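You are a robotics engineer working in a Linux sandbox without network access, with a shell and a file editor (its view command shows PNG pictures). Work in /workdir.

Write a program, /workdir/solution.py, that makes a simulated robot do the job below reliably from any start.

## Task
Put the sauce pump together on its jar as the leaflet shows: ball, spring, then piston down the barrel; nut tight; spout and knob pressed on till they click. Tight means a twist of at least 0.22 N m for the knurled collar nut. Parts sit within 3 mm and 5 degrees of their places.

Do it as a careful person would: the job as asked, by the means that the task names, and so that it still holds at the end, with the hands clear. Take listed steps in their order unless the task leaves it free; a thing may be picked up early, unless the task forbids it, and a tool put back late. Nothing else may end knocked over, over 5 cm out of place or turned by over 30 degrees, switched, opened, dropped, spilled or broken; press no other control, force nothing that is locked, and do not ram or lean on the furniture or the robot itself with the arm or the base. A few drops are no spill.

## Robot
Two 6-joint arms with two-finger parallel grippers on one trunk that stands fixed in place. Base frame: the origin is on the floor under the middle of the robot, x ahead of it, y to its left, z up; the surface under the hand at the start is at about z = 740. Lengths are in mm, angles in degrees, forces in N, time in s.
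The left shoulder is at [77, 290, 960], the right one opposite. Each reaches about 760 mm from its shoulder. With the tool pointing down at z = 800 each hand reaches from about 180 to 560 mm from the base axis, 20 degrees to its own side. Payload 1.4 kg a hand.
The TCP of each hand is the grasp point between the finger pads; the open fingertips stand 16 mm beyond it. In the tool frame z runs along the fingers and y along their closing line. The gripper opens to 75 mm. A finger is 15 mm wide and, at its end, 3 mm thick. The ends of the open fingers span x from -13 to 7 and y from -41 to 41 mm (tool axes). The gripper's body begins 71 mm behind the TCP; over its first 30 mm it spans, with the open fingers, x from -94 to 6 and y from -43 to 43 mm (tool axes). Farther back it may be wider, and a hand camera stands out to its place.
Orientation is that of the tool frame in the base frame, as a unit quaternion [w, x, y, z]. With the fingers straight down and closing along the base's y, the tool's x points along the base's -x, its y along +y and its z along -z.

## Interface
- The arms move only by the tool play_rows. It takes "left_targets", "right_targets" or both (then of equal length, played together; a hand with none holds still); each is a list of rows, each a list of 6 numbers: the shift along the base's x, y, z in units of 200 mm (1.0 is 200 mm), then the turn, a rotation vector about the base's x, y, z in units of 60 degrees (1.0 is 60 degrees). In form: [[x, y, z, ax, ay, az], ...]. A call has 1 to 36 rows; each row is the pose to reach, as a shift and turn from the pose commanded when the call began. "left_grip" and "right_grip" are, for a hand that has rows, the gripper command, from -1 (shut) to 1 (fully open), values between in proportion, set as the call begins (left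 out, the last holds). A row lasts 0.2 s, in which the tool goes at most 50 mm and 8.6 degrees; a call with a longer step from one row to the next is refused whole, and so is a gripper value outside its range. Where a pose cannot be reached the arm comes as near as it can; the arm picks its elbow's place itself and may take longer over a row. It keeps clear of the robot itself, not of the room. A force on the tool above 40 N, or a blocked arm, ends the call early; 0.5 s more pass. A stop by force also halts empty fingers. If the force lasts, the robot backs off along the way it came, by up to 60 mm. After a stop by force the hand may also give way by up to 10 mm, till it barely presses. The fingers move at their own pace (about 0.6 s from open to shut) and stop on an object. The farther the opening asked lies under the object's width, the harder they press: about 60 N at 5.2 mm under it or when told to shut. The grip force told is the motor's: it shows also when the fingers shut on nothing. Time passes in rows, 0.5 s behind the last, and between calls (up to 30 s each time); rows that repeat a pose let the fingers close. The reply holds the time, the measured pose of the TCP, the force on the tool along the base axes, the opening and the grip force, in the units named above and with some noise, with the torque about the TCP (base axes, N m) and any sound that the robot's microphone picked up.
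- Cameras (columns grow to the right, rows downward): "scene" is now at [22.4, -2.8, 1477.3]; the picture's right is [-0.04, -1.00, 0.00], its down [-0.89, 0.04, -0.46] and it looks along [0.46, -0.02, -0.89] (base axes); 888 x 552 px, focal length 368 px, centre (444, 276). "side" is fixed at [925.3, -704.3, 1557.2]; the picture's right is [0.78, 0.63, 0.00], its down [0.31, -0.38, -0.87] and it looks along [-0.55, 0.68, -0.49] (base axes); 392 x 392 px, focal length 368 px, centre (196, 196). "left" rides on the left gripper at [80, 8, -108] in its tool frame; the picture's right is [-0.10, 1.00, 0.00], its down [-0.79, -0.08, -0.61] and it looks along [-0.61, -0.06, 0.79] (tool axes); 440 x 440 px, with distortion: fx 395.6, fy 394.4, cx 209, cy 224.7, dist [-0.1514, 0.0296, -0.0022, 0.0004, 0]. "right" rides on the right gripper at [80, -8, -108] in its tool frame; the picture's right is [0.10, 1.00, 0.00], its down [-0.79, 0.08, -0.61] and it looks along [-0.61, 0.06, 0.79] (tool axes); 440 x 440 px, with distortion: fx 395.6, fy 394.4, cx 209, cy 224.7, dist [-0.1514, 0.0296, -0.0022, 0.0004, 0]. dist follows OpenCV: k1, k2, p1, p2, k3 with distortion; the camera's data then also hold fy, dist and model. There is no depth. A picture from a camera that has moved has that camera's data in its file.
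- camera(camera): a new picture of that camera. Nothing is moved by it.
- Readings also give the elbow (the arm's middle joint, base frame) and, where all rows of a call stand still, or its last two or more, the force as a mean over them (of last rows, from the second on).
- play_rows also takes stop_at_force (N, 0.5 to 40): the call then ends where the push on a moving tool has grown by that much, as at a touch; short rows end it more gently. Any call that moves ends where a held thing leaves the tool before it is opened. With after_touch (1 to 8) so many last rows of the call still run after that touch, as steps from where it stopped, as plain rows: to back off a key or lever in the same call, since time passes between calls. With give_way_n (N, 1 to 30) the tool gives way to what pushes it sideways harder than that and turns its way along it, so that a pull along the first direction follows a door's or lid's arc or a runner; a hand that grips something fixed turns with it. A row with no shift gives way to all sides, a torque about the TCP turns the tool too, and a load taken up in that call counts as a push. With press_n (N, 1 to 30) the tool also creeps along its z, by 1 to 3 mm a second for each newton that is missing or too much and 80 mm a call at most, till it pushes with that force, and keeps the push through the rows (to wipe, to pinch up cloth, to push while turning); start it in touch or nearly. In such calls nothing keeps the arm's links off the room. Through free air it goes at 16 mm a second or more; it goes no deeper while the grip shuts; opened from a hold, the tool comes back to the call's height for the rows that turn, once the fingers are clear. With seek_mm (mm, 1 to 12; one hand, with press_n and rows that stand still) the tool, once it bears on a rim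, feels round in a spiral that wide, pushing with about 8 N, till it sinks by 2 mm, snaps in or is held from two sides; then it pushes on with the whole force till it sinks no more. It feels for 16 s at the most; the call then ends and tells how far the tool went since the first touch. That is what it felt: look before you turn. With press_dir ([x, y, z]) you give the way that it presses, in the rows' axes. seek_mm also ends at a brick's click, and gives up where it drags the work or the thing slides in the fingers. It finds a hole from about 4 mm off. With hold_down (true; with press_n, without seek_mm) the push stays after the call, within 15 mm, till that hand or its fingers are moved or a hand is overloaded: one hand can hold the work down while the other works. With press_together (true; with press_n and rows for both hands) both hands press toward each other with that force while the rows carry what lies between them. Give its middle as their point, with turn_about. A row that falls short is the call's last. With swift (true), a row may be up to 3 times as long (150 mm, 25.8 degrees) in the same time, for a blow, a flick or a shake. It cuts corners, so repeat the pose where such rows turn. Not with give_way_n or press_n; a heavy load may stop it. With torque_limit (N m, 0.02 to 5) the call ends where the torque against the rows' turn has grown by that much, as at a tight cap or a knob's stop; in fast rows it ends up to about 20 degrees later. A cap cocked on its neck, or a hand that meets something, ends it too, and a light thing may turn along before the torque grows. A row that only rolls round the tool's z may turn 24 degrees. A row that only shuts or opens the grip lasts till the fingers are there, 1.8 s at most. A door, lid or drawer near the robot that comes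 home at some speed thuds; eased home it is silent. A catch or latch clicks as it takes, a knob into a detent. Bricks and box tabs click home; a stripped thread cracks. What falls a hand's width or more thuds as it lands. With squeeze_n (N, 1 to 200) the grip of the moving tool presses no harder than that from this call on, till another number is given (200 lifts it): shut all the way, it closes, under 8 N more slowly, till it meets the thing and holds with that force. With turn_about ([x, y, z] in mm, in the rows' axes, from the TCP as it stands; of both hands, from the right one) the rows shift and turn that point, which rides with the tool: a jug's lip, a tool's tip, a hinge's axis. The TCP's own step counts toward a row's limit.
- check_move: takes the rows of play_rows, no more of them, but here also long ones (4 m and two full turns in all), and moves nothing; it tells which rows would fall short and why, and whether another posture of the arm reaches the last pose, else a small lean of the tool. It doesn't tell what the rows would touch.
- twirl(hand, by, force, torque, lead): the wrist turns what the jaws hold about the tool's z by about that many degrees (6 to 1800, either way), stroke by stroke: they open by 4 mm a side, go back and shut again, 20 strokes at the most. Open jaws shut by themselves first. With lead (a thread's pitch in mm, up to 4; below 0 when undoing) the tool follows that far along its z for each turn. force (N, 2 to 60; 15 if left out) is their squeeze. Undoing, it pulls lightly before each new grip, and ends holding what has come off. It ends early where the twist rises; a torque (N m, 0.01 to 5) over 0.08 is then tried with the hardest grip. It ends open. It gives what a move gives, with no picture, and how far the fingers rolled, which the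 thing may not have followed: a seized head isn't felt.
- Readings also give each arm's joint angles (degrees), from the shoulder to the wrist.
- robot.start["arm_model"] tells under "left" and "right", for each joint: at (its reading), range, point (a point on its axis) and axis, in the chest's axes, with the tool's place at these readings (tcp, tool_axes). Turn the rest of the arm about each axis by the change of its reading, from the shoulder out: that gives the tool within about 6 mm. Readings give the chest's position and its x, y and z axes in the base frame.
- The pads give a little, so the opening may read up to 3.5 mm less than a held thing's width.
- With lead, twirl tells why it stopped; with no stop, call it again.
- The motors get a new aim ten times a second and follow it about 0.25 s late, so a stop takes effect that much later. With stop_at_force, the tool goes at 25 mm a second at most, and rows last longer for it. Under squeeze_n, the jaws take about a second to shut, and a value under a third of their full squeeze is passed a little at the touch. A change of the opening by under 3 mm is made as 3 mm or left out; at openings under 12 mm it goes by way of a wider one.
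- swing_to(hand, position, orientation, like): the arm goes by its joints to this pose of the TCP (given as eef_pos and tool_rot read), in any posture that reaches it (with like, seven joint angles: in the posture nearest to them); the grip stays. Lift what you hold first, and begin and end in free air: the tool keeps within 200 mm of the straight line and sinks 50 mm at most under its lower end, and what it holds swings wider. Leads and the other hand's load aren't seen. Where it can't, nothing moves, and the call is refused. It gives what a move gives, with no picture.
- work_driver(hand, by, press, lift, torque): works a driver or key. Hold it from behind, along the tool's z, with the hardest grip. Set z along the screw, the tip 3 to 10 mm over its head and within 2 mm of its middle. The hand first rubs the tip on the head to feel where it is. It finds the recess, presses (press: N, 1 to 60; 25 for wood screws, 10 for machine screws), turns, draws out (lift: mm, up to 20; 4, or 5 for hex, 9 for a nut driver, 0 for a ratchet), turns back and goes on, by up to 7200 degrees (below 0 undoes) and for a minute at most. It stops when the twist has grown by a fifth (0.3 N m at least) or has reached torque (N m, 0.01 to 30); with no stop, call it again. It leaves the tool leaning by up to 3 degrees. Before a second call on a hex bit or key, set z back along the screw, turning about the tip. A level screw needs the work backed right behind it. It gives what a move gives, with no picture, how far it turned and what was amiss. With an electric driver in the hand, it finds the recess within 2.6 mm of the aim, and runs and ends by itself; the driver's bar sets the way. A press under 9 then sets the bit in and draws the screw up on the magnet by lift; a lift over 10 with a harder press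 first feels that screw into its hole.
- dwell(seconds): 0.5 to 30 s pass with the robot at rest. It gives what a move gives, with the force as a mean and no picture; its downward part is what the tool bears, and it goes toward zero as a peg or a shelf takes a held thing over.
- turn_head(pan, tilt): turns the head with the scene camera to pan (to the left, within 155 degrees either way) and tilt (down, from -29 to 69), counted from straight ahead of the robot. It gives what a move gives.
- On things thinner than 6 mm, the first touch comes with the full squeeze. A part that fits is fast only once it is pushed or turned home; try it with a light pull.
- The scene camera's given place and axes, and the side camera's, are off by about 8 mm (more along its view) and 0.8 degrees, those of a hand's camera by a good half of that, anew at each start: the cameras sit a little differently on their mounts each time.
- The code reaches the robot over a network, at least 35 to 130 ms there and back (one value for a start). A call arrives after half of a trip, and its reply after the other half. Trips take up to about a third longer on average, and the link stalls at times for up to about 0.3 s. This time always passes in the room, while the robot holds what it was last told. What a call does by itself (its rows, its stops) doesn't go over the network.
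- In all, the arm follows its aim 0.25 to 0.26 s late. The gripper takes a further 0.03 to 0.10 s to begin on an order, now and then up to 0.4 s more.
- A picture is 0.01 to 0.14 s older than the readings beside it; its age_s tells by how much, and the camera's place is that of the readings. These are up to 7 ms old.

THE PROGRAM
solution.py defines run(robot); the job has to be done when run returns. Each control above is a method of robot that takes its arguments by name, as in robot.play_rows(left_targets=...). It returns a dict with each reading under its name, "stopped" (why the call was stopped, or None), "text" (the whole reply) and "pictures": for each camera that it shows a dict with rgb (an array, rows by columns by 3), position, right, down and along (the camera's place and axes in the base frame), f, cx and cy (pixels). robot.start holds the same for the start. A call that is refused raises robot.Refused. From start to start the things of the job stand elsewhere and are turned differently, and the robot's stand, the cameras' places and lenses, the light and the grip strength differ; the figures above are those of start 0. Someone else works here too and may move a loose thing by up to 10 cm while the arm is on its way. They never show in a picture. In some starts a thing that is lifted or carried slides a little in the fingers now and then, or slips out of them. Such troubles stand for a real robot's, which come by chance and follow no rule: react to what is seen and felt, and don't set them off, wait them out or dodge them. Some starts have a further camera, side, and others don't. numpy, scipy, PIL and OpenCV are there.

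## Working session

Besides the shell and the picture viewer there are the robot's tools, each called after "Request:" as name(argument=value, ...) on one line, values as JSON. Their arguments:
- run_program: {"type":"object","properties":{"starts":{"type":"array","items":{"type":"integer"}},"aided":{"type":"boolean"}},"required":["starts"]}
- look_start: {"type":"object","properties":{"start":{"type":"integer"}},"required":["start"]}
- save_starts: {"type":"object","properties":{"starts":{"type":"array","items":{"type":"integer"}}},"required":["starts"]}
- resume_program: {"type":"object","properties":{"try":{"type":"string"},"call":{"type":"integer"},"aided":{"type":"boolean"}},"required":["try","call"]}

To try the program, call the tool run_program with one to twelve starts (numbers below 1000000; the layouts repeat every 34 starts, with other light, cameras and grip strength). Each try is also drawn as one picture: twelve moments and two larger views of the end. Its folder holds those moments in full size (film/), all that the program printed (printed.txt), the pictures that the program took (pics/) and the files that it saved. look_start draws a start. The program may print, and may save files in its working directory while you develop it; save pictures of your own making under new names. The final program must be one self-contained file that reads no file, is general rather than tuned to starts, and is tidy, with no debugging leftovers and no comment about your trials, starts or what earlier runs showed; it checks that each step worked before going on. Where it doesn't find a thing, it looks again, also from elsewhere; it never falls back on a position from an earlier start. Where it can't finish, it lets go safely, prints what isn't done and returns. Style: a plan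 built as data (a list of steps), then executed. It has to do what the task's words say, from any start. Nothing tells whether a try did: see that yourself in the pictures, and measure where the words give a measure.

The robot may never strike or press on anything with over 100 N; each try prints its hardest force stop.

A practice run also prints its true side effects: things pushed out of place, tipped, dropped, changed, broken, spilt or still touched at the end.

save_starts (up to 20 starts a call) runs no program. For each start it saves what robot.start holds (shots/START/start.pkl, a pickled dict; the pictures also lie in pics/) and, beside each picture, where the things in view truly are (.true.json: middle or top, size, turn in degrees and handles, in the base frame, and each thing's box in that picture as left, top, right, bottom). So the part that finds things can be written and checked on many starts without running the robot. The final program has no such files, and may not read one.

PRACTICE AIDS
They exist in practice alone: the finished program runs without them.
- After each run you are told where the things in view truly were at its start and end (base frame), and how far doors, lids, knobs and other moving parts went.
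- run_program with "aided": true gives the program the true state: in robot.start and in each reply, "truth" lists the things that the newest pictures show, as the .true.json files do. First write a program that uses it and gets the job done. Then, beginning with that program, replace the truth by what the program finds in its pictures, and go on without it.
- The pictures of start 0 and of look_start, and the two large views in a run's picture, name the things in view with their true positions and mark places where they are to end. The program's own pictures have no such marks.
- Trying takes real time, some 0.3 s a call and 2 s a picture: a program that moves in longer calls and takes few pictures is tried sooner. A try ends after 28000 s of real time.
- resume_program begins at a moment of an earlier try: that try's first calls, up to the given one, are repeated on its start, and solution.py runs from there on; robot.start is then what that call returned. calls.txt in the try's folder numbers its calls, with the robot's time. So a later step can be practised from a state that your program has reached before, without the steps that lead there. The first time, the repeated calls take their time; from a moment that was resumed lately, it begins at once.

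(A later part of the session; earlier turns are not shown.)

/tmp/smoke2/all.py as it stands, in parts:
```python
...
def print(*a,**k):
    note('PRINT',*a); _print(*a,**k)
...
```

```bash
cd /workdir && sed -n '1,142p' src/a_math.py; cat src/c_parts.py; cat final.py
```

```text
"""Assembles the sauce pump on its jar with two arms.

Every part has a geometric model. Fitting the models to the pictures feeds one
Kalman filter that holds the parts' poses together with the errors of the arms'
joints and of the cameras' mounts. Grasps and paths are planned against that
estimate, and PLAN, at the end of the file, lists the steps.
Lengths are in mm, angles in degrees, forces in N.
"""
import functools
import itertools
from dataclasses import dataclass, replace

import cv2
import numpy as np
from scipy.spatial import ConvexHull
from scipy.spatial.transform import Rotation

TABLE_Z = 740.0
BOARD_Z = 750.0
UP = np.array([0.0, 0.0, 1.0])
RAD = np.pi / 180


class Failed(Exception):
    """A step did not work this time; it may be tried again."""


class NoWay(Failed):
    """An arm cannot get there as things stand; nothing has moved."""


# ---------------------------------------------------------------- geometry

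def norm(v, keepdims=False):
    return np.sqrt(np.sum(np.square(v), axis=-1, keepdims=keepdims))


def unit(v):
    v = np.asarray(v, float)
    return v / np.maximum(norm(v, keepdims=True), 1e-9)


def ramp(value, low, high):
    return np.clip((value - low) / (high - low), 0, 1)


def wrap(angle):
    return (angle + 180) % 360 - 180


def heading(v):
    return np.degrees(np.arctan2(v[..., 1], v[..., 0]))


def angle_between(a, b):
    return np.degrees(np.arccos(np.clip(np.sum(unit(a) * unit(b), axis=-1), -1, 1)))


def rot(vector):
    """Rotation matrices from rotation vectors."""
    return Rotation.from_rotvec(np.array(vector, float), degrees=True).as_matrix()


def rotvec(R):
    return Rotation.from_matrix(np.array(R)).as_rotvec(degrees=True)


def about(axis, angle):
    """Rotation matrices about the x, y or z axis (0, 1, 2)."""
    c, s = np.cos(np.radians(angle)), np.sin(np.radians(angle))
    i, j = (axis + 1) % 3, (axis + 2) % 3
    R = np.zeros(np.shape(angle) + (3, 3))
    R[..., axis, axis] = 1
    R[..., i, i], R[..., j, j], R[..., i, j], R[..., j, i] = c, c, -s, s
    return R


def turn_onto(a, b):
    """The smallest rotation that takes direction a to direction b."""
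    axis = np.cross(a, b)
    if norm(axis) < 1e-9:
        axis = np.cross(a, [0.6, 0.8, 0.0] if abs(a[2]) > 0.5 else UP)
    return rot(unit(axis) * angle_between(a, b))


def pose(R=None, p=(0.0, 0.0, 0.0)):
    """4 x 4 poses from rotations and positions (either may be a stack)."""
    R, p = np.eye(3) if R is None else np.asarray(R), np.asarray(p, float)
    T = np.zeros(np.broadcast_shapes(R.shape[:-2], p.shape[:-1]) + (4, 4))
    T[..., :3, :3], T[..., :3, 3], T[..., 3, 3] = R, p, 1
    return T


def inverse(T):
    R = np.swapaxes(T[..., :3, :3], -1, -2)
    return pose(R, -(R @ T[..., :3, 3:])[..., 0])


def carry(T, points):
    """Points (n x 3) taken through a pose or a stack of poses."""
    return np.asarray(points, float) @ np.swapaxes(T[..., :3, :3], -1, -2) + T[..., None, :3, 3]


def place_of(T, point):
    return T[..., :3, :3] @ np.asarray(point, float) + T[..., :3, 3]


def shifted(T, offset):
    return pose(T[..., :3, :3], T[..., :3, 3] + offset)


def nudged(T, delta):
    """T shifted by delta[:3] and turned about its own origin by delta[3:]."""
    return pose(rot(delta[3:]) @ T[:3, :3], T[:3, 3] + delta[:3])


def difference(T, base):
    """The delta for which nudged(base, delta) is T."""
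    turn = T[..., :3, :3] @ np.swapaxes(base[..., :3, :3], -1, -2)
    return np.concatenate([T[..., :3, 3] - base[..., :3, 3], rotvec(turn)], axis=-1)


def skew(v):
    return np.cross(np.eye(3), np.asarray(v, float)[..., None, :])


def tilt_of(T):
    return angle_between(T[..., :3, 2], UP)


# ---------------------------------------------------------------- the arm

BASES = {"left": np.array([60.0, 300.0, 960.0]), "right": np.array([60.0, -300.0, 960.0])}
SHOULDER = np.array([20.0, 0.0, 0.0])
UPPER_ARM = np.array([0.0, 0.0, 264.0])
FOREARM = np.array([245.0, 0.0, 60.0])
WRIST = np.array([0.0, 0.0, -74.0])
HAND = np.array([44.0, 0.0, 166.3])
DOWN = np.diag([-1.0, 1.0, -1.0])
# Joint angles here count from: upper arm upright, forearm level, tool down.
JOINT_LOW = np.array([-145.0, -88.0, -88.0, -178.0, -88.0, -118.0])
JOINT_HIGH = np.array([145.0, 118.0, 85.0, -2.0, 88.0, 118.0])
# ---------------------------------------------------------------- the things

SHAPES = {
    "board": Shape(cylinder("green", 15, -10, 0, core=(135, 405), crease=(0, 1)), turns=1),
    "ring": Shape(Solid("white", [(17, 0, -1), (27, 0, 0), (27, 28), (18.5, 28, 0), (17, 26)])),
    "peg": Shape(Solid("white", [(0, 0), (8, 0, 0), (7.8, 18, 0), (6, 22), (0, 22)])),
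    "tee": Shape(Solid("white", [(0, 0), (12, 0, 0), (7, 12.7, 0.3), (7, 18.5, -1), (0, 14.5)])),
    "stand": Shape(
        Solid("steel", [(0, 0), (16, 0, 0), (13, 10, -1), (5, 10, -1), (5, 22, -1), (0, 22)]),
        cylinder("steel", 1, 0, 25.5, at=pose(p=[60, 0, 0]), core=(3, 11), crease=(0, 1)), turns=1),
    "leaflet": Shape(
        cylinder("white", 1, -2, 0, core=(150, 209), crease=(0, 1),
                 at=pose(about(1, -61.0), [73, 0, 132])), turns=1),
    "jar": Shape(
        Solid("steel", [(0, 16), (8, 16, -1), (8, 120), (4.2, 120, -1), (4.2, 16.5, -1), (0, 16.5)],
              core=(57, 42)),
        Solid("black", [(0, 16.5), (5.8, 16.5, -1), (5.8, 120, -1), (5.7, 120), (5.7, 18, -1), (0, 18)],
              core=(55.4, 40.4)),
        cylinder("black", 8, 0, 16, core=(56.8, 41.8)), turns=2),
    "lid": Shape(
        cylinder("steel", 8.5, 8, 12, core=(58.4, 43.4), crease=(0, 1)),
        Solid("steel", [(0.1, 0, -1), (5, 0, -1), (5, 8, -1), (0.1, 8, -1)], core=(55, 40)),
        Solid("steel", [(17, 12, -1), (22, 12, 0.3), (21, 32), (17.3, 32)]), turns=2),
    "barrel": Shape(
        Solid("white", [(4, 0, -1), (13, 0, 0), (16, 5, 0), (16, 100, 0), (21, 100, 0.5),
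                        (21, 109.4, 0.7), (13.6, 110, 0.7), (13, 8, -1), (4, 4, -1)])),
    "ball": Shape(MirrorBall(7.5)),
    "spring": Shape(cylinder("wire", 11.5, 0.5, 63.7, crease=(0, 0))),
    "piston": Shape(
        Solid("blue", [(0, 0), (10.7, 0, 0), (11.8, 1.5, 0), (11.8, 14), (0, 14)]),
        Solid("steel", [(0, 14), (6, 14, 0.5), (6, 84, 0), (4.5, 87, 0.5), (0, 87)])),
    "bush": Shape(
        Solid("yellow", [(6.3, 0), (12.3, 0, 0), (12.3, 6.5, 0), (20.4, 6.5, 0.3), (20.5, 11.2),
                         (10.4, 11.3, 0.5), (10.5, 22.8, 0.3), (9, 24.3, 0.3), (6.3, 24.3)])),
    "nut": Shape(
        Solid("black", [(23, 0), (27.7, 0, 0), (27.9, 31), (11.1, 31), (11.1, 27, -1), (23, 27, -1)])),
    "spout": Shape(
        Solid("white", [(6, 0, -1), (12.85, 0, 0.3), (12.85, 26.3), (5.2, 27.3, 0.5), (4.15, 35.9, 0.7), (0, 35.9),
                        (0, 14), (6, 14, -1)]),
        *tube("white", 5.1, [(11, 0, 19), (77.3, 0, 18.8), (83.9, 0, 16.8), (87.9, 0, 10.5), (91.9, 0, -2.55)]),
        turns=1),
    "knob": Shape(
        Solid("brown", [(5, 0), (17.7, 0, 0), (17.9, 14.2, 0.3), (15, 19.6, 0.5), (0, 19.6), (0, 10),
                        (5, 10, -1)])),
}

# What is fixed on the board, in the board's frame.
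FIXTURES = {
    "ring": pose(p=[70, 150, 0]),
    "peg": pose(p=[-80, 245, 0]),
    "tee": pose(p=[-80, 160, 0]),
    "stand": pose(about(2, -160.0), [90, -310, 0]),
}
# Parts that are kept on a fixture, and their pose on it.
KEPT = {"ball": ("tee", pose(p=[0, 0, 14.5])), "spout": ("stand", pose(p=[0, 0, 12.6]))}
# Off its stand, the spout rests on its nozzle and so is tilted.
STANDING = {"spout": -2.1}
# The tilt at which long parts lie on a level top.
LYING = {"barrel": 87.0, "spring": 90.0, "piston": 94.5}
# The height and radius of the two rims on which they then rest.
LYING_ON = {"barrel": [(5, 16), (100, 21)], "spring": [(2, 11.5), (62, 11.5)], "piston": [(14, 11.8), (84, 6)]}


import glob,re,subprocess,ast
s=''.join(open(f).read() for f in sorted(glob.glob('/workdir/src/*.py')))
s=re.sub(r'(?m)^ *note\(.*\n','',s)
s=re.sub(r'(?ms)^    def off\(self\):.*?\n\n','',s)
s=re.sub(r'\n{4,}','\n\n\n',s).rstrip()+'\n'
ast.parse(s); assert 'note(' not in s and '.off()' not in s
open('/workdir/solution.py','w').write(s)
print(len(s.splitlines()),'lines; longest',max(map(len,s.splitlines())))
```

```bash
cd /workdir && cat src/h_find.py; sed -n '1,/^class Belief/p' src/e_belief.py; sed -n '/^def fit_shape/,$p' src/d_vision.py; sed -n '1,/^class Picture/p' src/d_vision.py
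```

```text
# ---------------------------------------------------------------- searching

@dataclass(frozen=True)
class Looks:
    """What tells a thing in a picture: a colour, where on it that is, and how it may have tipped."""
    colour: str
    mark: tuple
    size: float
    least_colour: float = 0.4
    tilts: tuple = ()
    rare_tilts: tuple = ()


LOOKS = {
    "leaflet": Looks("white", (73, 0, 132), 240),
    "jar": Looks("black", (0, 0, 115), 100, 0.3),
    "lid": Looks("white", (0, 0, 12), 90, 0.4, (), (20, 165)),
    "nut": Looks("black", (0, 0, 20), 45, 0.4, (18,), (90, 180)),
    "bush": Looks("yellow", (0, 0, 12), 32, 0.4, (32,), (132, 180)),
    "knob": Looks("brown", (0, 0, 13), 28, 0.3, (27,), (90, 180)),
    "piston": Looks("blue", (0, 0, 8), 18, 0.2, (LYING["piston"],), (50, 72)),
    "barrel": Looks("white", (0, 0, 95), 40, 0.2, (LYING["barrel"],), (60, 180)),
    "spout": Looks("white", (0, 0, 17), 22, 0.4, (), (90,)),
    "spring": Looks("wire", (0, 0, 32), 24, 0.6, (LYING["spring"],)),
    "ball": Looks("mirror", (0, 0, 7.5), 13),
}
SQUAT = ("lid", "nut", "bush", "knob")  # these can stay leaning on the board's edge


def attitudes(name, tilts):
    """Orientations to try for a thing at these tilts."""
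    turns = SHAPES[name].turns
    for tilt in tilts:
        period = 360 / turns if turns else 0 if tilt % 180 == 0 else 180 if name == "spring" else 360
        for yaw in np.arange(0, period, 12 if SHAPES[name].size > 30 else 24) if period else [0.0]:
            for sense in (1, -1) if turns and tilt == 90 else (1,):
                yield about(2, yaw) @ about(0, sense * float(tilt))


class Finder:
    """Finds things that are not where they were believed to be, or not yet known."""

    def __init__(self, eyes):
        self.eyes, self.belief, self.space = eyes, eyes.belief, eyes.space

    def on_level(self, picture, uv, z):
        """Where the rays through pixels meet a level plane."""
        camera = self.belief.where(picture.camera)
        rays = picture.ray(np.asarray(uv, float)) @ camera[:3, :3].T
        return camera[:3, 3] + rays * ((z - camera[2, 3]) / np.minimum(rays[..., 2:], -0.05))

    def off_board(self, points):
        """How far points lie outside the board's outline; below 0 inside."""
        p = np.abs(carry(inverse(self.belief.where("board")), points)[..., :2])
        solid = SHAPES["board"].solids[0]
        return norm(np.maximum(p - solid.core, 0)) + np.minimum((p - solid.core).max(-1), 0) - solid.corners[1, 0]

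    def find_board(self, picture):
        green = cv2.morphologyEx(np.uint8(picture.colours["green"] > 0.5), cv2.MORPH_OPEN, disk(3))
        _, labels, stats, _ = cv2.connectedComponentsWithStats(cv2.dilate(green, disk(15)))
        if len(stats) < 2:
            return False
        v, u = np.nonzero(green * (labels == 1 + stats[1:, cv2.CC_STAT_AREA].argmax()))
        points = self.on_level(picture, np.c_[u, v], BOARD_Z)[:, :2].astype(np.float32)
        centre, sides, angle = cv2.minAreaRect(points)
        yaw = angle + 90 * (sides[0] > sides[1])
        best = (0, None)
        for turn in (0, 180):
            self.belief.put("board", pose(about(2, yaw + turn), [*centre, BOARD_Z]), spread_of(15, 0.1, 0.02, 2))
            for name, X in FIXTURES.items():
                self.belief.put(name, X, spread_of(0.2, 0.1, 0.05, 0.2), "board")
            whiteness = sum(View(picture, SHAPES[name], self.belief.relative(name, picture.camera)[0])
                            .scores(list(itertools.product(range(-6, 7, 2), repeat=2)))[1].max()
                            for name in ("ring", "peg", "tee"))
            best = max(best, (whiteness, self.belief.value["board"]), key=lambda option: option[0])
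        self.belief.value["board"] = best[1]
        if self.eyes.sees(self.eyes.track(picture, ["board", "ring", "tee", "peg"]), "board"):
            return True
        for name in ("board", *FIXTURES):
            self.belief.forget(name)
        return False

    def unexplained(self, picture, name):
        """The pixels that no other known thing covers."""
        into_camera, free = inverse(self.belief.where(picture.camera)), np.ones(picture.clear.shape, np.uint8)
        for other in self.space.things():
            if other not in (name, "board"):
                for rim in SHAPES[other].rims:
                    points = carry(into_camera @ self.belief.where(other), rim)
                    if points[:, 2].min() > 20:
                        hull = cv2.convexHull(np.rint(picture.project(points)).astype(np.int32))
                        cv2.polylines(cv2.fillConvexPoly(free, hull, 0), [hull], True, 0, 3)
        return free

    def seeds(self, picture, name, free, near):
        """Pixels at which the thing's colour gathers and nothing known explains it."""
        looks, into_camera = LOOKS[name], inverse(self.belief.where(picture.camera))
        step = 2
        uv = np.stack(np.meshgrid(*[np.arange(0, n, step) for n in picture.size]), -1)
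        ground = self.on_level(picture, uv, BOARD_Z + looks.mark[2] / 2)
        depths = carry(into_camera, ground)[..., 2]
        wanted = (self.off_board(ground) < (480 if name == "leaflet" else 200)) & (ground[..., 0] > 130)
        wanted &= picture.clear[::step, ::step] > depths
        if near is not None:
            wanted &= norm(ground[..., :2] - near[0][:2]) < near[1]
        if not wanted.any():
            return []
        depth = np.percentile(depths[wanted], 30)
        own = picture.wire(depth)[0] if looks.colour == "wire" else picture.colours[looks.colour]
        width = looks.size * picture.focal[0] / depth / step
        strength = (own * free)[::step, ::step].astype(np.float32)
        peaks = cv2.GaussianBlur(strength, (0, 0), 0.35 * width) - 0.9 * cv2.GaussianBlur(strength, (0, 0), width)
        ground_near = cv2.GaussianBlur(picture.ground[::step, ::step], (0, 0), width)
        peaks *= wanted * ramp(ground_near, 0.0, 0.5)
        found, least = [], max(0.015, 0.2 * peaks.max())
        while len(found) < 4 and peaks.max() > least:
            v, u = np.unravel_index(peaks.argmax(), peaks.shape)
            found.append(np.array([u, v]) * step)
            cv2.circle(peaks, (int(u), int(v)), int(0.8 * width + 1), 0, -1)
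        return found

    def resting(self, picture, name, R, uv):
        """The pose in which the thing, so turned, rests with its mark at the pixel."""
        mark, low = R @ LOOKS[name].mark, R @ SHAPES[name].lowest(R)
        for floor in (BOARD_Z, TABLE_Z):
            T = pose(R, self.on_level(picture, uv, floor + mark[2] - low[2]) - mark)
            under = T[:3, 3] + (R @ SHAPES[name].middle if tilt_of(T) % 180 < 1 else low)
            if self.off_board(under[None])[0] < 0:
                break
        return T

    def candidates(self, picture, name, seeds, tilts):
        """Poses (base frame) that explain the picture near the seeds, the likeliest first."""
        shape, into_camera, found = SHAPES[name], inverse(self.belief.where(picture.camera)), []
        for uv, R in itertools.product(seeds, attitudes(name, tilts)):
            view = View(picture, shape, into_camera @ self.resting(picture, name, R, uv))
            if len(view.rows) < 10:
                continue
            reach = max(0.45 * LOOKS[name].size, 0.3 * shape.size) * picture.focal[0] / view.depth
            steps = np.unique(np.rint(np.linspace(-reach, reach, 17)))
            shifts = np.array(list(itertools.product(steps, steps)))
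            edge, colour = view.scores(shifts)
            score = edge + 0.5 * colour
            found.append((score.max(), self.resting(picture, name, R, uv + shifts[score.argmax()])))
        return [T for _, T in sorted(found, key=lambda item: -item[0])]

    def doubtful(self, name, T):
        """Whether a thing at this pose may be leaning by more than one distant look tells."""
        if tilt_of(T) % 180 > 1:
            return True
        return name in SQUAT and -7 < self.off_board(T[None, :3, 3])[0] < SHAPES[name].solids[0].reach + 5

    def freedom(self, name, T):
        """How far from a first guess the thing may be."""
        slack = 3 + SHAPES[name].size / 25
        if not self.doubtful(name, T):
            spread = spread_of(slack, 0.1, 0.05, 6)
        elif name in LYING and abs(tilt_of(T) - LYING[name]) < 12:
            spread = spread_of(slack, 2.5, 3.5, 10)
        else:
            spread = spread_of(slack, 2.5, 10, 10)
        if not SHAPES[name].turns:
            keep = np.eye(6) - np.pad(0.95 * np.outer(T[:3, 2], T[:3, 2]), (3, 0))
            spread = keep @ spread @ keep.T
        lever = moved_to(place_of(T, SHAPES[name].middle), T[:3, 3])
        return lever @ spread @ lever.T

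    @staticmethod
    def stands_out(picture, shape, T, free):
        """What share of the unexplained pixels round a thing's outline show bare board or table."""
        inside = np.zeros(free.shape, np.uint8)
        for rim in shape.rims:
            cv2.fillConvexPoly(inside, cv2.convexHull(np.rint(picture.project(carry(T, rim))).astype(np.int32)), 1)
        around = (cv2.dilate(inside, disk(11)) > cv2.dilate(inside, disk(5))) & (free > 0) & (picture.clear > 9e3)
        return (picture.ground[around].sum() + 3) / (around.sum() + 5)

    def best_fit(self, picture, name, poses, free):
        """(worth, fit, pose tried) for the best of the first few poses."""
        best, others, shape = (0, None, None), self.eyes.hiders(name, picture.camera), SHAPES[name]
        into_camera = inverse(self.belief.where(picture.camera))
        axes = in_axes(into_camera[:3, :3])
        for T in poses[:5]:
            H = self.belief.jacobian(picture.camera, T[:3, 3])
            spread = axes @ (self.freedom(name, T) + H @ self.belief.P @ H.T) @ axes.T
            spread += fit_noise(picture, shape, into_camera @ T)
            fit = fit_shape(picture, shape, into_camera @ T, spread, others)
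            if fit and fit.share > 0.3 and fit.colour > LOOKS[name].least_colour:
                apart = 1.0 if name == "leaflet" else self.stands_out(picture, shape, fit.T, free)
                worth = (fit.matched + 0.25 * (fit.colour - 1) + 0.2 * min(fit.share - 0.7, 0)
                         + 0.6 * min(apart - 0.8, 0) - 0.002 * fit.surprise)
                best = max(best, (worth, fit, T), key=lambda option: option[0])
        return best

    def find(self, picture, name, near=None):
        """Searches a picture for a thing, if given near a (point, distance); tells whether it is there."""
        free = self.unexplained(picture, name)
        seeds = self.seeds(picture, name, free, near)
        worth, fit, T = 0.0, None, None
        for tilts, handicap in (((0,), 0.0), (LOOKS[name].tilts, 0.02), (LOOKS[name].rare_tilts, 0.08)):
            if tilts and worth < 0.9 - 1.5 * handicap:
                best = self.best_fit(picture, name, self.candidates(picture, name, seeds, tilts), free)
                if best[0] - handicap > worth:
                    worth, fit, T = best[0] - handicap, *best[1:]
        note("find", name, len(seeds), fit and "%.2f: %.2f/%.2f/%.2f" % (worth, fit.matched, fit.colour, fit.share))
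        if worth < 0.5:
            return False
        R = (self.belief.where(picture.camera) @ fit.T)[:3, :3]
        if not self.doubtful(name, T):
            R = turn_onto(R[:, 2], T[:3, 2]) @ R
        T = self.resting(picture, name, R, picture.project(place_of(fit.T, LOOKS[name].mark)))
        self.belief.put(name, T, self.freedom(name, T) + spread_of(8, 0, 0, 0))
        self.eyes.track(picture, [name])
        return True


# ---------------------------------------------------------------- the estimate

MOUNT_TURN = {"left": [-28.46, -31.36, 91.77], "right": [-30.575, -27.726, 81.12]}
JOINT_OFFSETS = np.array([0.5, 0.5, 0.45, 3.0, 2.2, 1.8])
FLEX = np.array([0.0, 0.04, 0.045, 0.55, 0.82, 0.0])        # degrees per N m
FLEX_SPREAD = np.array([0.0, 0.015, 0.015, 0.2, 0.15, 0.0])
BACKLASH = np.array([0.14, 0.0, 0.0, 0.0, 0.02, 0.06])
PLAY = np.array([0.07, 0.03, 0.04, 0.09, 0.09, 0.08])
BASE_ERROR = np.array([0.0, 0.0, 0.0, 0.0, -1.0, 0.0])
# The readings are trimmed to be about right at the fingertips, so an offset in
# the wrist comes with a contrary one of the arm's base.
TRIM = np.zeros((6, 6))
TRIM[[0, 2, 1, 5], [3, 3, 4, 4]] = 4.2, -0.65, -0.8, -0.3
FIT_NOISE = np.diag(np.square([0.12] * 3 + [0.08] * 3))


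def spread_of(xy, z, tilt, spin):
    return np.diag(np.square([xy, xy, z, tilt, tilt, spin]).astype(float))


def moved_to(origin, point):
    """Restates a nudge about origin as one about point."""
    return np.block([[np.eye(3), -skew(point - origin) * RAD], [np.zeros((3, 3)), np.eye(3)]])


def in_axes(R):
    """Restates a nudge given in the axes R in their parent's axes."""
    return np.kron(np.eye(2), R)


class Belief:
def fit_shape(picture, shape, expected, spread, others=()):
    """Finds a shape near its expected pose (camera frame); None if too little is in sight."""
    ways, middle = [False], place_of(expected, shape.middle)
    if shape is SHAPES["spring"] and 38 < angle_between(middle, expected[:3, 2]) < 142:
        ways = [True] if middle[2] < 200 else [False, True] if norm(coil_step(picture, expected)) > 4.5 else ways
    fits = [fit_outline(picture, shape, expected, spread, others, by_coils) for by_coils in ways]
    return max(filter(None, fits), key=lambda fit: fit.merit, default=None)


def fit_outline(picture, shape, expected, spread, others, by_coils):
    view = View(picture, shape, expected, others, by_coils)
    if len(view.rows) < 10:
        return None
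    uv = view.lines(expected)[1]
    anchor = view.rows[np.all((uv > -30) & (uv < picture.size + 30), -1), :3]
    if len(anchor) < 10:
        return None
    # The prior splits into what shifts the whole outline and what changes its form.
    centre = place_of(expected, anchor.mean(0))
    to_pixels = np.c_[np.eye(2), -centre[:2] / centre[2]] * picture.focal[0] / centre[2]
    S = to_pixels @ np.c_[np.eye(3), -skew(centre - expected[:3, 3]) * RAD]
    shift_spread = S @ spread @ S.T
    lift = spread @ S.T @ np.linalg.inv(shift_spread)
    rest = spread - lift @ S @ spread
    J = view.jacobian(expected)[0]
    blur = np.sqrt(np.mean(np.sum(J @ rest * J, -1)))
    sigma = np.minimum(np.sqrt(np.diag(shift_spread)), 35)
    stride = 1 if sigma.max() < 4 else 2
    shifts = np.array(list(itertools.product(
        *[stride * np.arange(-n, n + 1) for n in (3.3 * sigma / stride + 2).astype(int)])))
    unlikely = np.sum(shifts @ np.linalg.inv(shift_spread + np.eye(2)) * shifts, -1)
    shifts, unlikely = shifts[unlikely < 14], unlikely[unlikely < 14]
    values, vectors = np.linalg.eigh(rest)
    draws = np.random.RandomState(0).randn(int(np.clip(3 * (blur - 1), 0, 14)), 6)
    draws = draws * np.sqrt(np.maximum(values, 0)) @ vectors.T
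    starts = []
    for draw in np.vstack([np.zeros(6), draws]):
        edge, colour = view.scores(shifts, nudged(expected, draw))
        score = edge + 0.5 * colour - 0.004 * unlikely
        for _ in range(1 if len(draws) else 2):
            best = score.argmax()
            starts.append((score[best], nudged(expected, draw + lift @ shifts[best])))
            score = np.where(norm(shifts - shifts[best]) < 4, -1, score)
    starts.sort(key=lambda start: -start[0])
    starts = [T for score, T in starts[:5] if score > starts[0][0] - 0.12]
    widths = (3.5, 2.5, 1.6, 1.0) if blur > 1.2 else (1.6, 1.0)
    best = max((refine(view, T, expected, spread, widths) for T in starts), key=lambda fit: fit.merit)
    view = View(picture, shape, best.T, others, by_coils)
    if len(view.rows) < 10:
        return None
    return refine(view, best.T, expected, spread, (1.2, 0.9, 0.8))


# ---------------------------------------------------------------- pictures

BOARD_RGB = np.array([100.0, 150.0, 100.0])
SPRING_PITCH = 6.5


def sample(image, uv):
    uv = np.ascontiguousarray(uv, np.float32)
    return cv2.remap(image, uv, None, cv2.INTER_LINEAR, borderMode=cv2.BORDER_REPLICATE)


def disk(diameter):
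    size = int(diameter) // 2 * 2 + 1
    return cv2.getStructuringElement(cv2.MORPH_ELLIPSE, (size, size))


def stroke(step):
    """A kernel that is a line as long as the step."""
    end = np.ceil(np.abs(step) / 2 - 0.3).astype(int) * np.sign(step).astype(int)
    size = np.abs(end).max()
    return cv2.line(np.zeros((2 * size + 1,) * 2, np.uint8), (size - end).tolist(), (size + end).tolist(), 1)


class Edges:
    """Colour gradients of an image, scaled by its brightness and less its grain."""

    def __init__(self, image):
        image = cv2.GaussianBlur(image, (0, 0), 0.7)
        self.gx = cv2.Sobel(image, cv2.CV_32F, 1, 0, scale=0.125)
        self.gy = cv2.Sobel(image, cv2.CV_32F, 0, 1, scale=0.125)
        self.level = cv2.GaussianBlur(image.mean(-1), (0, 0), 2.5) + 25
        self.grain = 1.3 * np.median(np.sqrt(self.gx ** 2 + self.gy ** 2).mean(-1))
        self.maps = None

    def _across(self, gx, gy, nx, ny):
        return norm(gx * nx + gy * ny) - 0.6 * norm(gy * nx - gx * ny)

    def _strength(self, across, level):
        contrast = np.maximum(across - self.grain, 0) / level
        return contrast / (contrast + 0.035)

    def profiles(self, uv, normals, offsets):
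        """Gradient and edge strength (0 to 1) along the normals through the points."""
        line = uv[:, None] + offsets[:, None] * normals[:, None]
        aside = normals[:, None, ::-1] * [1.5, -1.5]
        gx, gy = [sum(sample(g, line + k * aside) for k in (-1, 0, 1)) / 3 for g in (self.gx, self.gy)]
        across = self._across(gx, gy, normals[:, None, :1], normals[:, None, 1:])
        return across, self._strength(across, sample(self.level, uv[:, None]))

    def oriented(self):
        """Edge strength for eight directions of the normal."""
        if self.maps is None:
            maps = [self._across(self.gx, self.gy, np.float32(np.cos(a)), np.float32(np.sin(a)))
                    for a in np.arange(8) * np.pi / 8]
            self.maps = np.stack([cv2.GaussianBlur(self._strength(m, self.level), (0, 0), 0.8)
                                  for m in maps])
        return self.maps


class Picture:
```

```bash
cd /workdir && grep -H "PRINT" runs/02[4-9]*/log.txt runs/03*/log.txt | grep -v "The pump is together\|stopped early\|not done" | sed 's/runs\///; s/\/log.txt:\[[0-9]*\] PRINT//' | cut -c1-130 | uniq | head -80
```

```text
025_start2 the knob has clicked, though the knob does not sit in its place
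025_start33 put the piston down the barrel: the piston is not where it was
025_start7 put the spring down the barrel: the spring is not where it was
026_start107 find the parts: the left arm was stopped: out of reach
026_start118 lay the lid on the jar: the lid is not where it was
026_start120 lay the lid on the jar: the lid is not where it was
026_start120 put the spring down the barrel: the right arm was stopped: stopped in row 1 (left hand): the held thing left the tool
026_start124 press the knob on: the right arm was stopped: stopped in row 7 (right hand): the arm was blocked; the commanded pose 
026_start132 lay the lid on the jar: the lid is not where it was
026_start132 put the spring down the barrel: the spring is not where it was
026_start132 put the spring down the barrel: the fingers did not close on the spring
026_start132 slide the bush down the rod: the fingers did not close on the bush
026_start134 put the piston down the barrel: no grasp takes the piston to its place
030_start136 press the spout on, over the label: the right arm does not reach
030_start141 hang the barrel in the lid: the left arm was stopped: stopped in row 5 (left hand): the held thing left the tool; the
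030_start141 slide the bush down the rod: no free way for the left arm
030_start142 slide the bush down the rod: no free way for the right arm
030_start145 find the parts: the spring was not found
030_start158 hang the barrel in the lid: the right arm was stopped: stopped in row 10 (right hand): the arm was blocked; the comma
030_start158 hang the barrel in the lid: the right arm does not reach
030_start158 hang the barrel in the lid: the barrel was not found
032_start175 slide the bush down the rod: no free way for the left arm
032_start175 slide the bush down the rod: the bush is not where it was
032_start175 slide the bush down the rod: the left arm was stopped: out of reach
032_start175 slide the bush down the rod: no free way for the left arm
032_start175 slide the bush down the rod: no grasp takes the bush to its place
032_start176 slide the bush down the rod: the bush is not where it was
032_start176 press the spout on, over the label: the right arm was stopped: out of reach
```

```bash
cd /workdir && python3 final.py && python3 - <<'E'
import ast,re,collections
s=open('solution.py').read(); t=ast.parse(s)
defs=[n.name for n in ast.walk(t) if isinstance(n,(ast.FunctionDef,ast.ClassDef))]+[x.id for n in t.body if isinstance(n,ast.Assign) for x in n.targets if isinstance(x,ast.Name)]
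for d in sorted(set(defs)):
    if len(re.findall(r'\b'+d+r'\b',s))<2: print('unused',d)
attrs=collections.Counter(n.attr for n in ast.walk(t) if isinstance(n,ast.Attribute) and isinstance(n.ctx,ast.Load))
for n in ast.walk(t):
    if isinstance(n,ast.Attribute) and isinstance(n.ctx,ast.Store) and attrs[n.attr]==0: print('attr',n.attr)
for f in ast.walk(t):
    if isinstance(f,ast.FunctionDef):
        used={n.id for n in ast.walk(f) if isinstance(n,ast.Name) and isinstance(n.ctx,ast.Load)}
        for a in [a.arg for a in f.args.args]+[n.id for n in ast.walk(f) if isinstance(n,ast.Name) and isinstance(n.ctx,ast.Store)]:
            if a not in used and a not in('self','_'): print('local',f.name,a)
for i,l in enumerate(s.splitlines()):
    if len(l)>116: print(i+1,len(l),l.strip()[:70])
E
```

```text
2994 lines; longest 123
local fit_noise picture
local outline eye
local outline spacing
local hides eye
local find_parts step
local clear_hands step
1340 123 found.append((SHAPES[name], self.belief.where(name), (3.0 if self.cram
1406 119 via = [c + lift + wander for c in ((a + 0.2 * (b - a), b + 0.2 * (a - 
2286 122 cost[some] += np.where(gaps > (0.2 if self.space.cramped else 1.2), np
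2356 117 take, kinds = (self.from_the_side, side_grasps(name)) if tipped(name, 
2436 117 return next((stop for stop in stops[:8] if seat and self.choose(name, 
2588 118 if self.space.clearance(hand, self.belief.links[hand][None], clouds, s
2636 119 goals = eyes.viewpoints(other, point, 170, 330, 40, list(belief.motors
```

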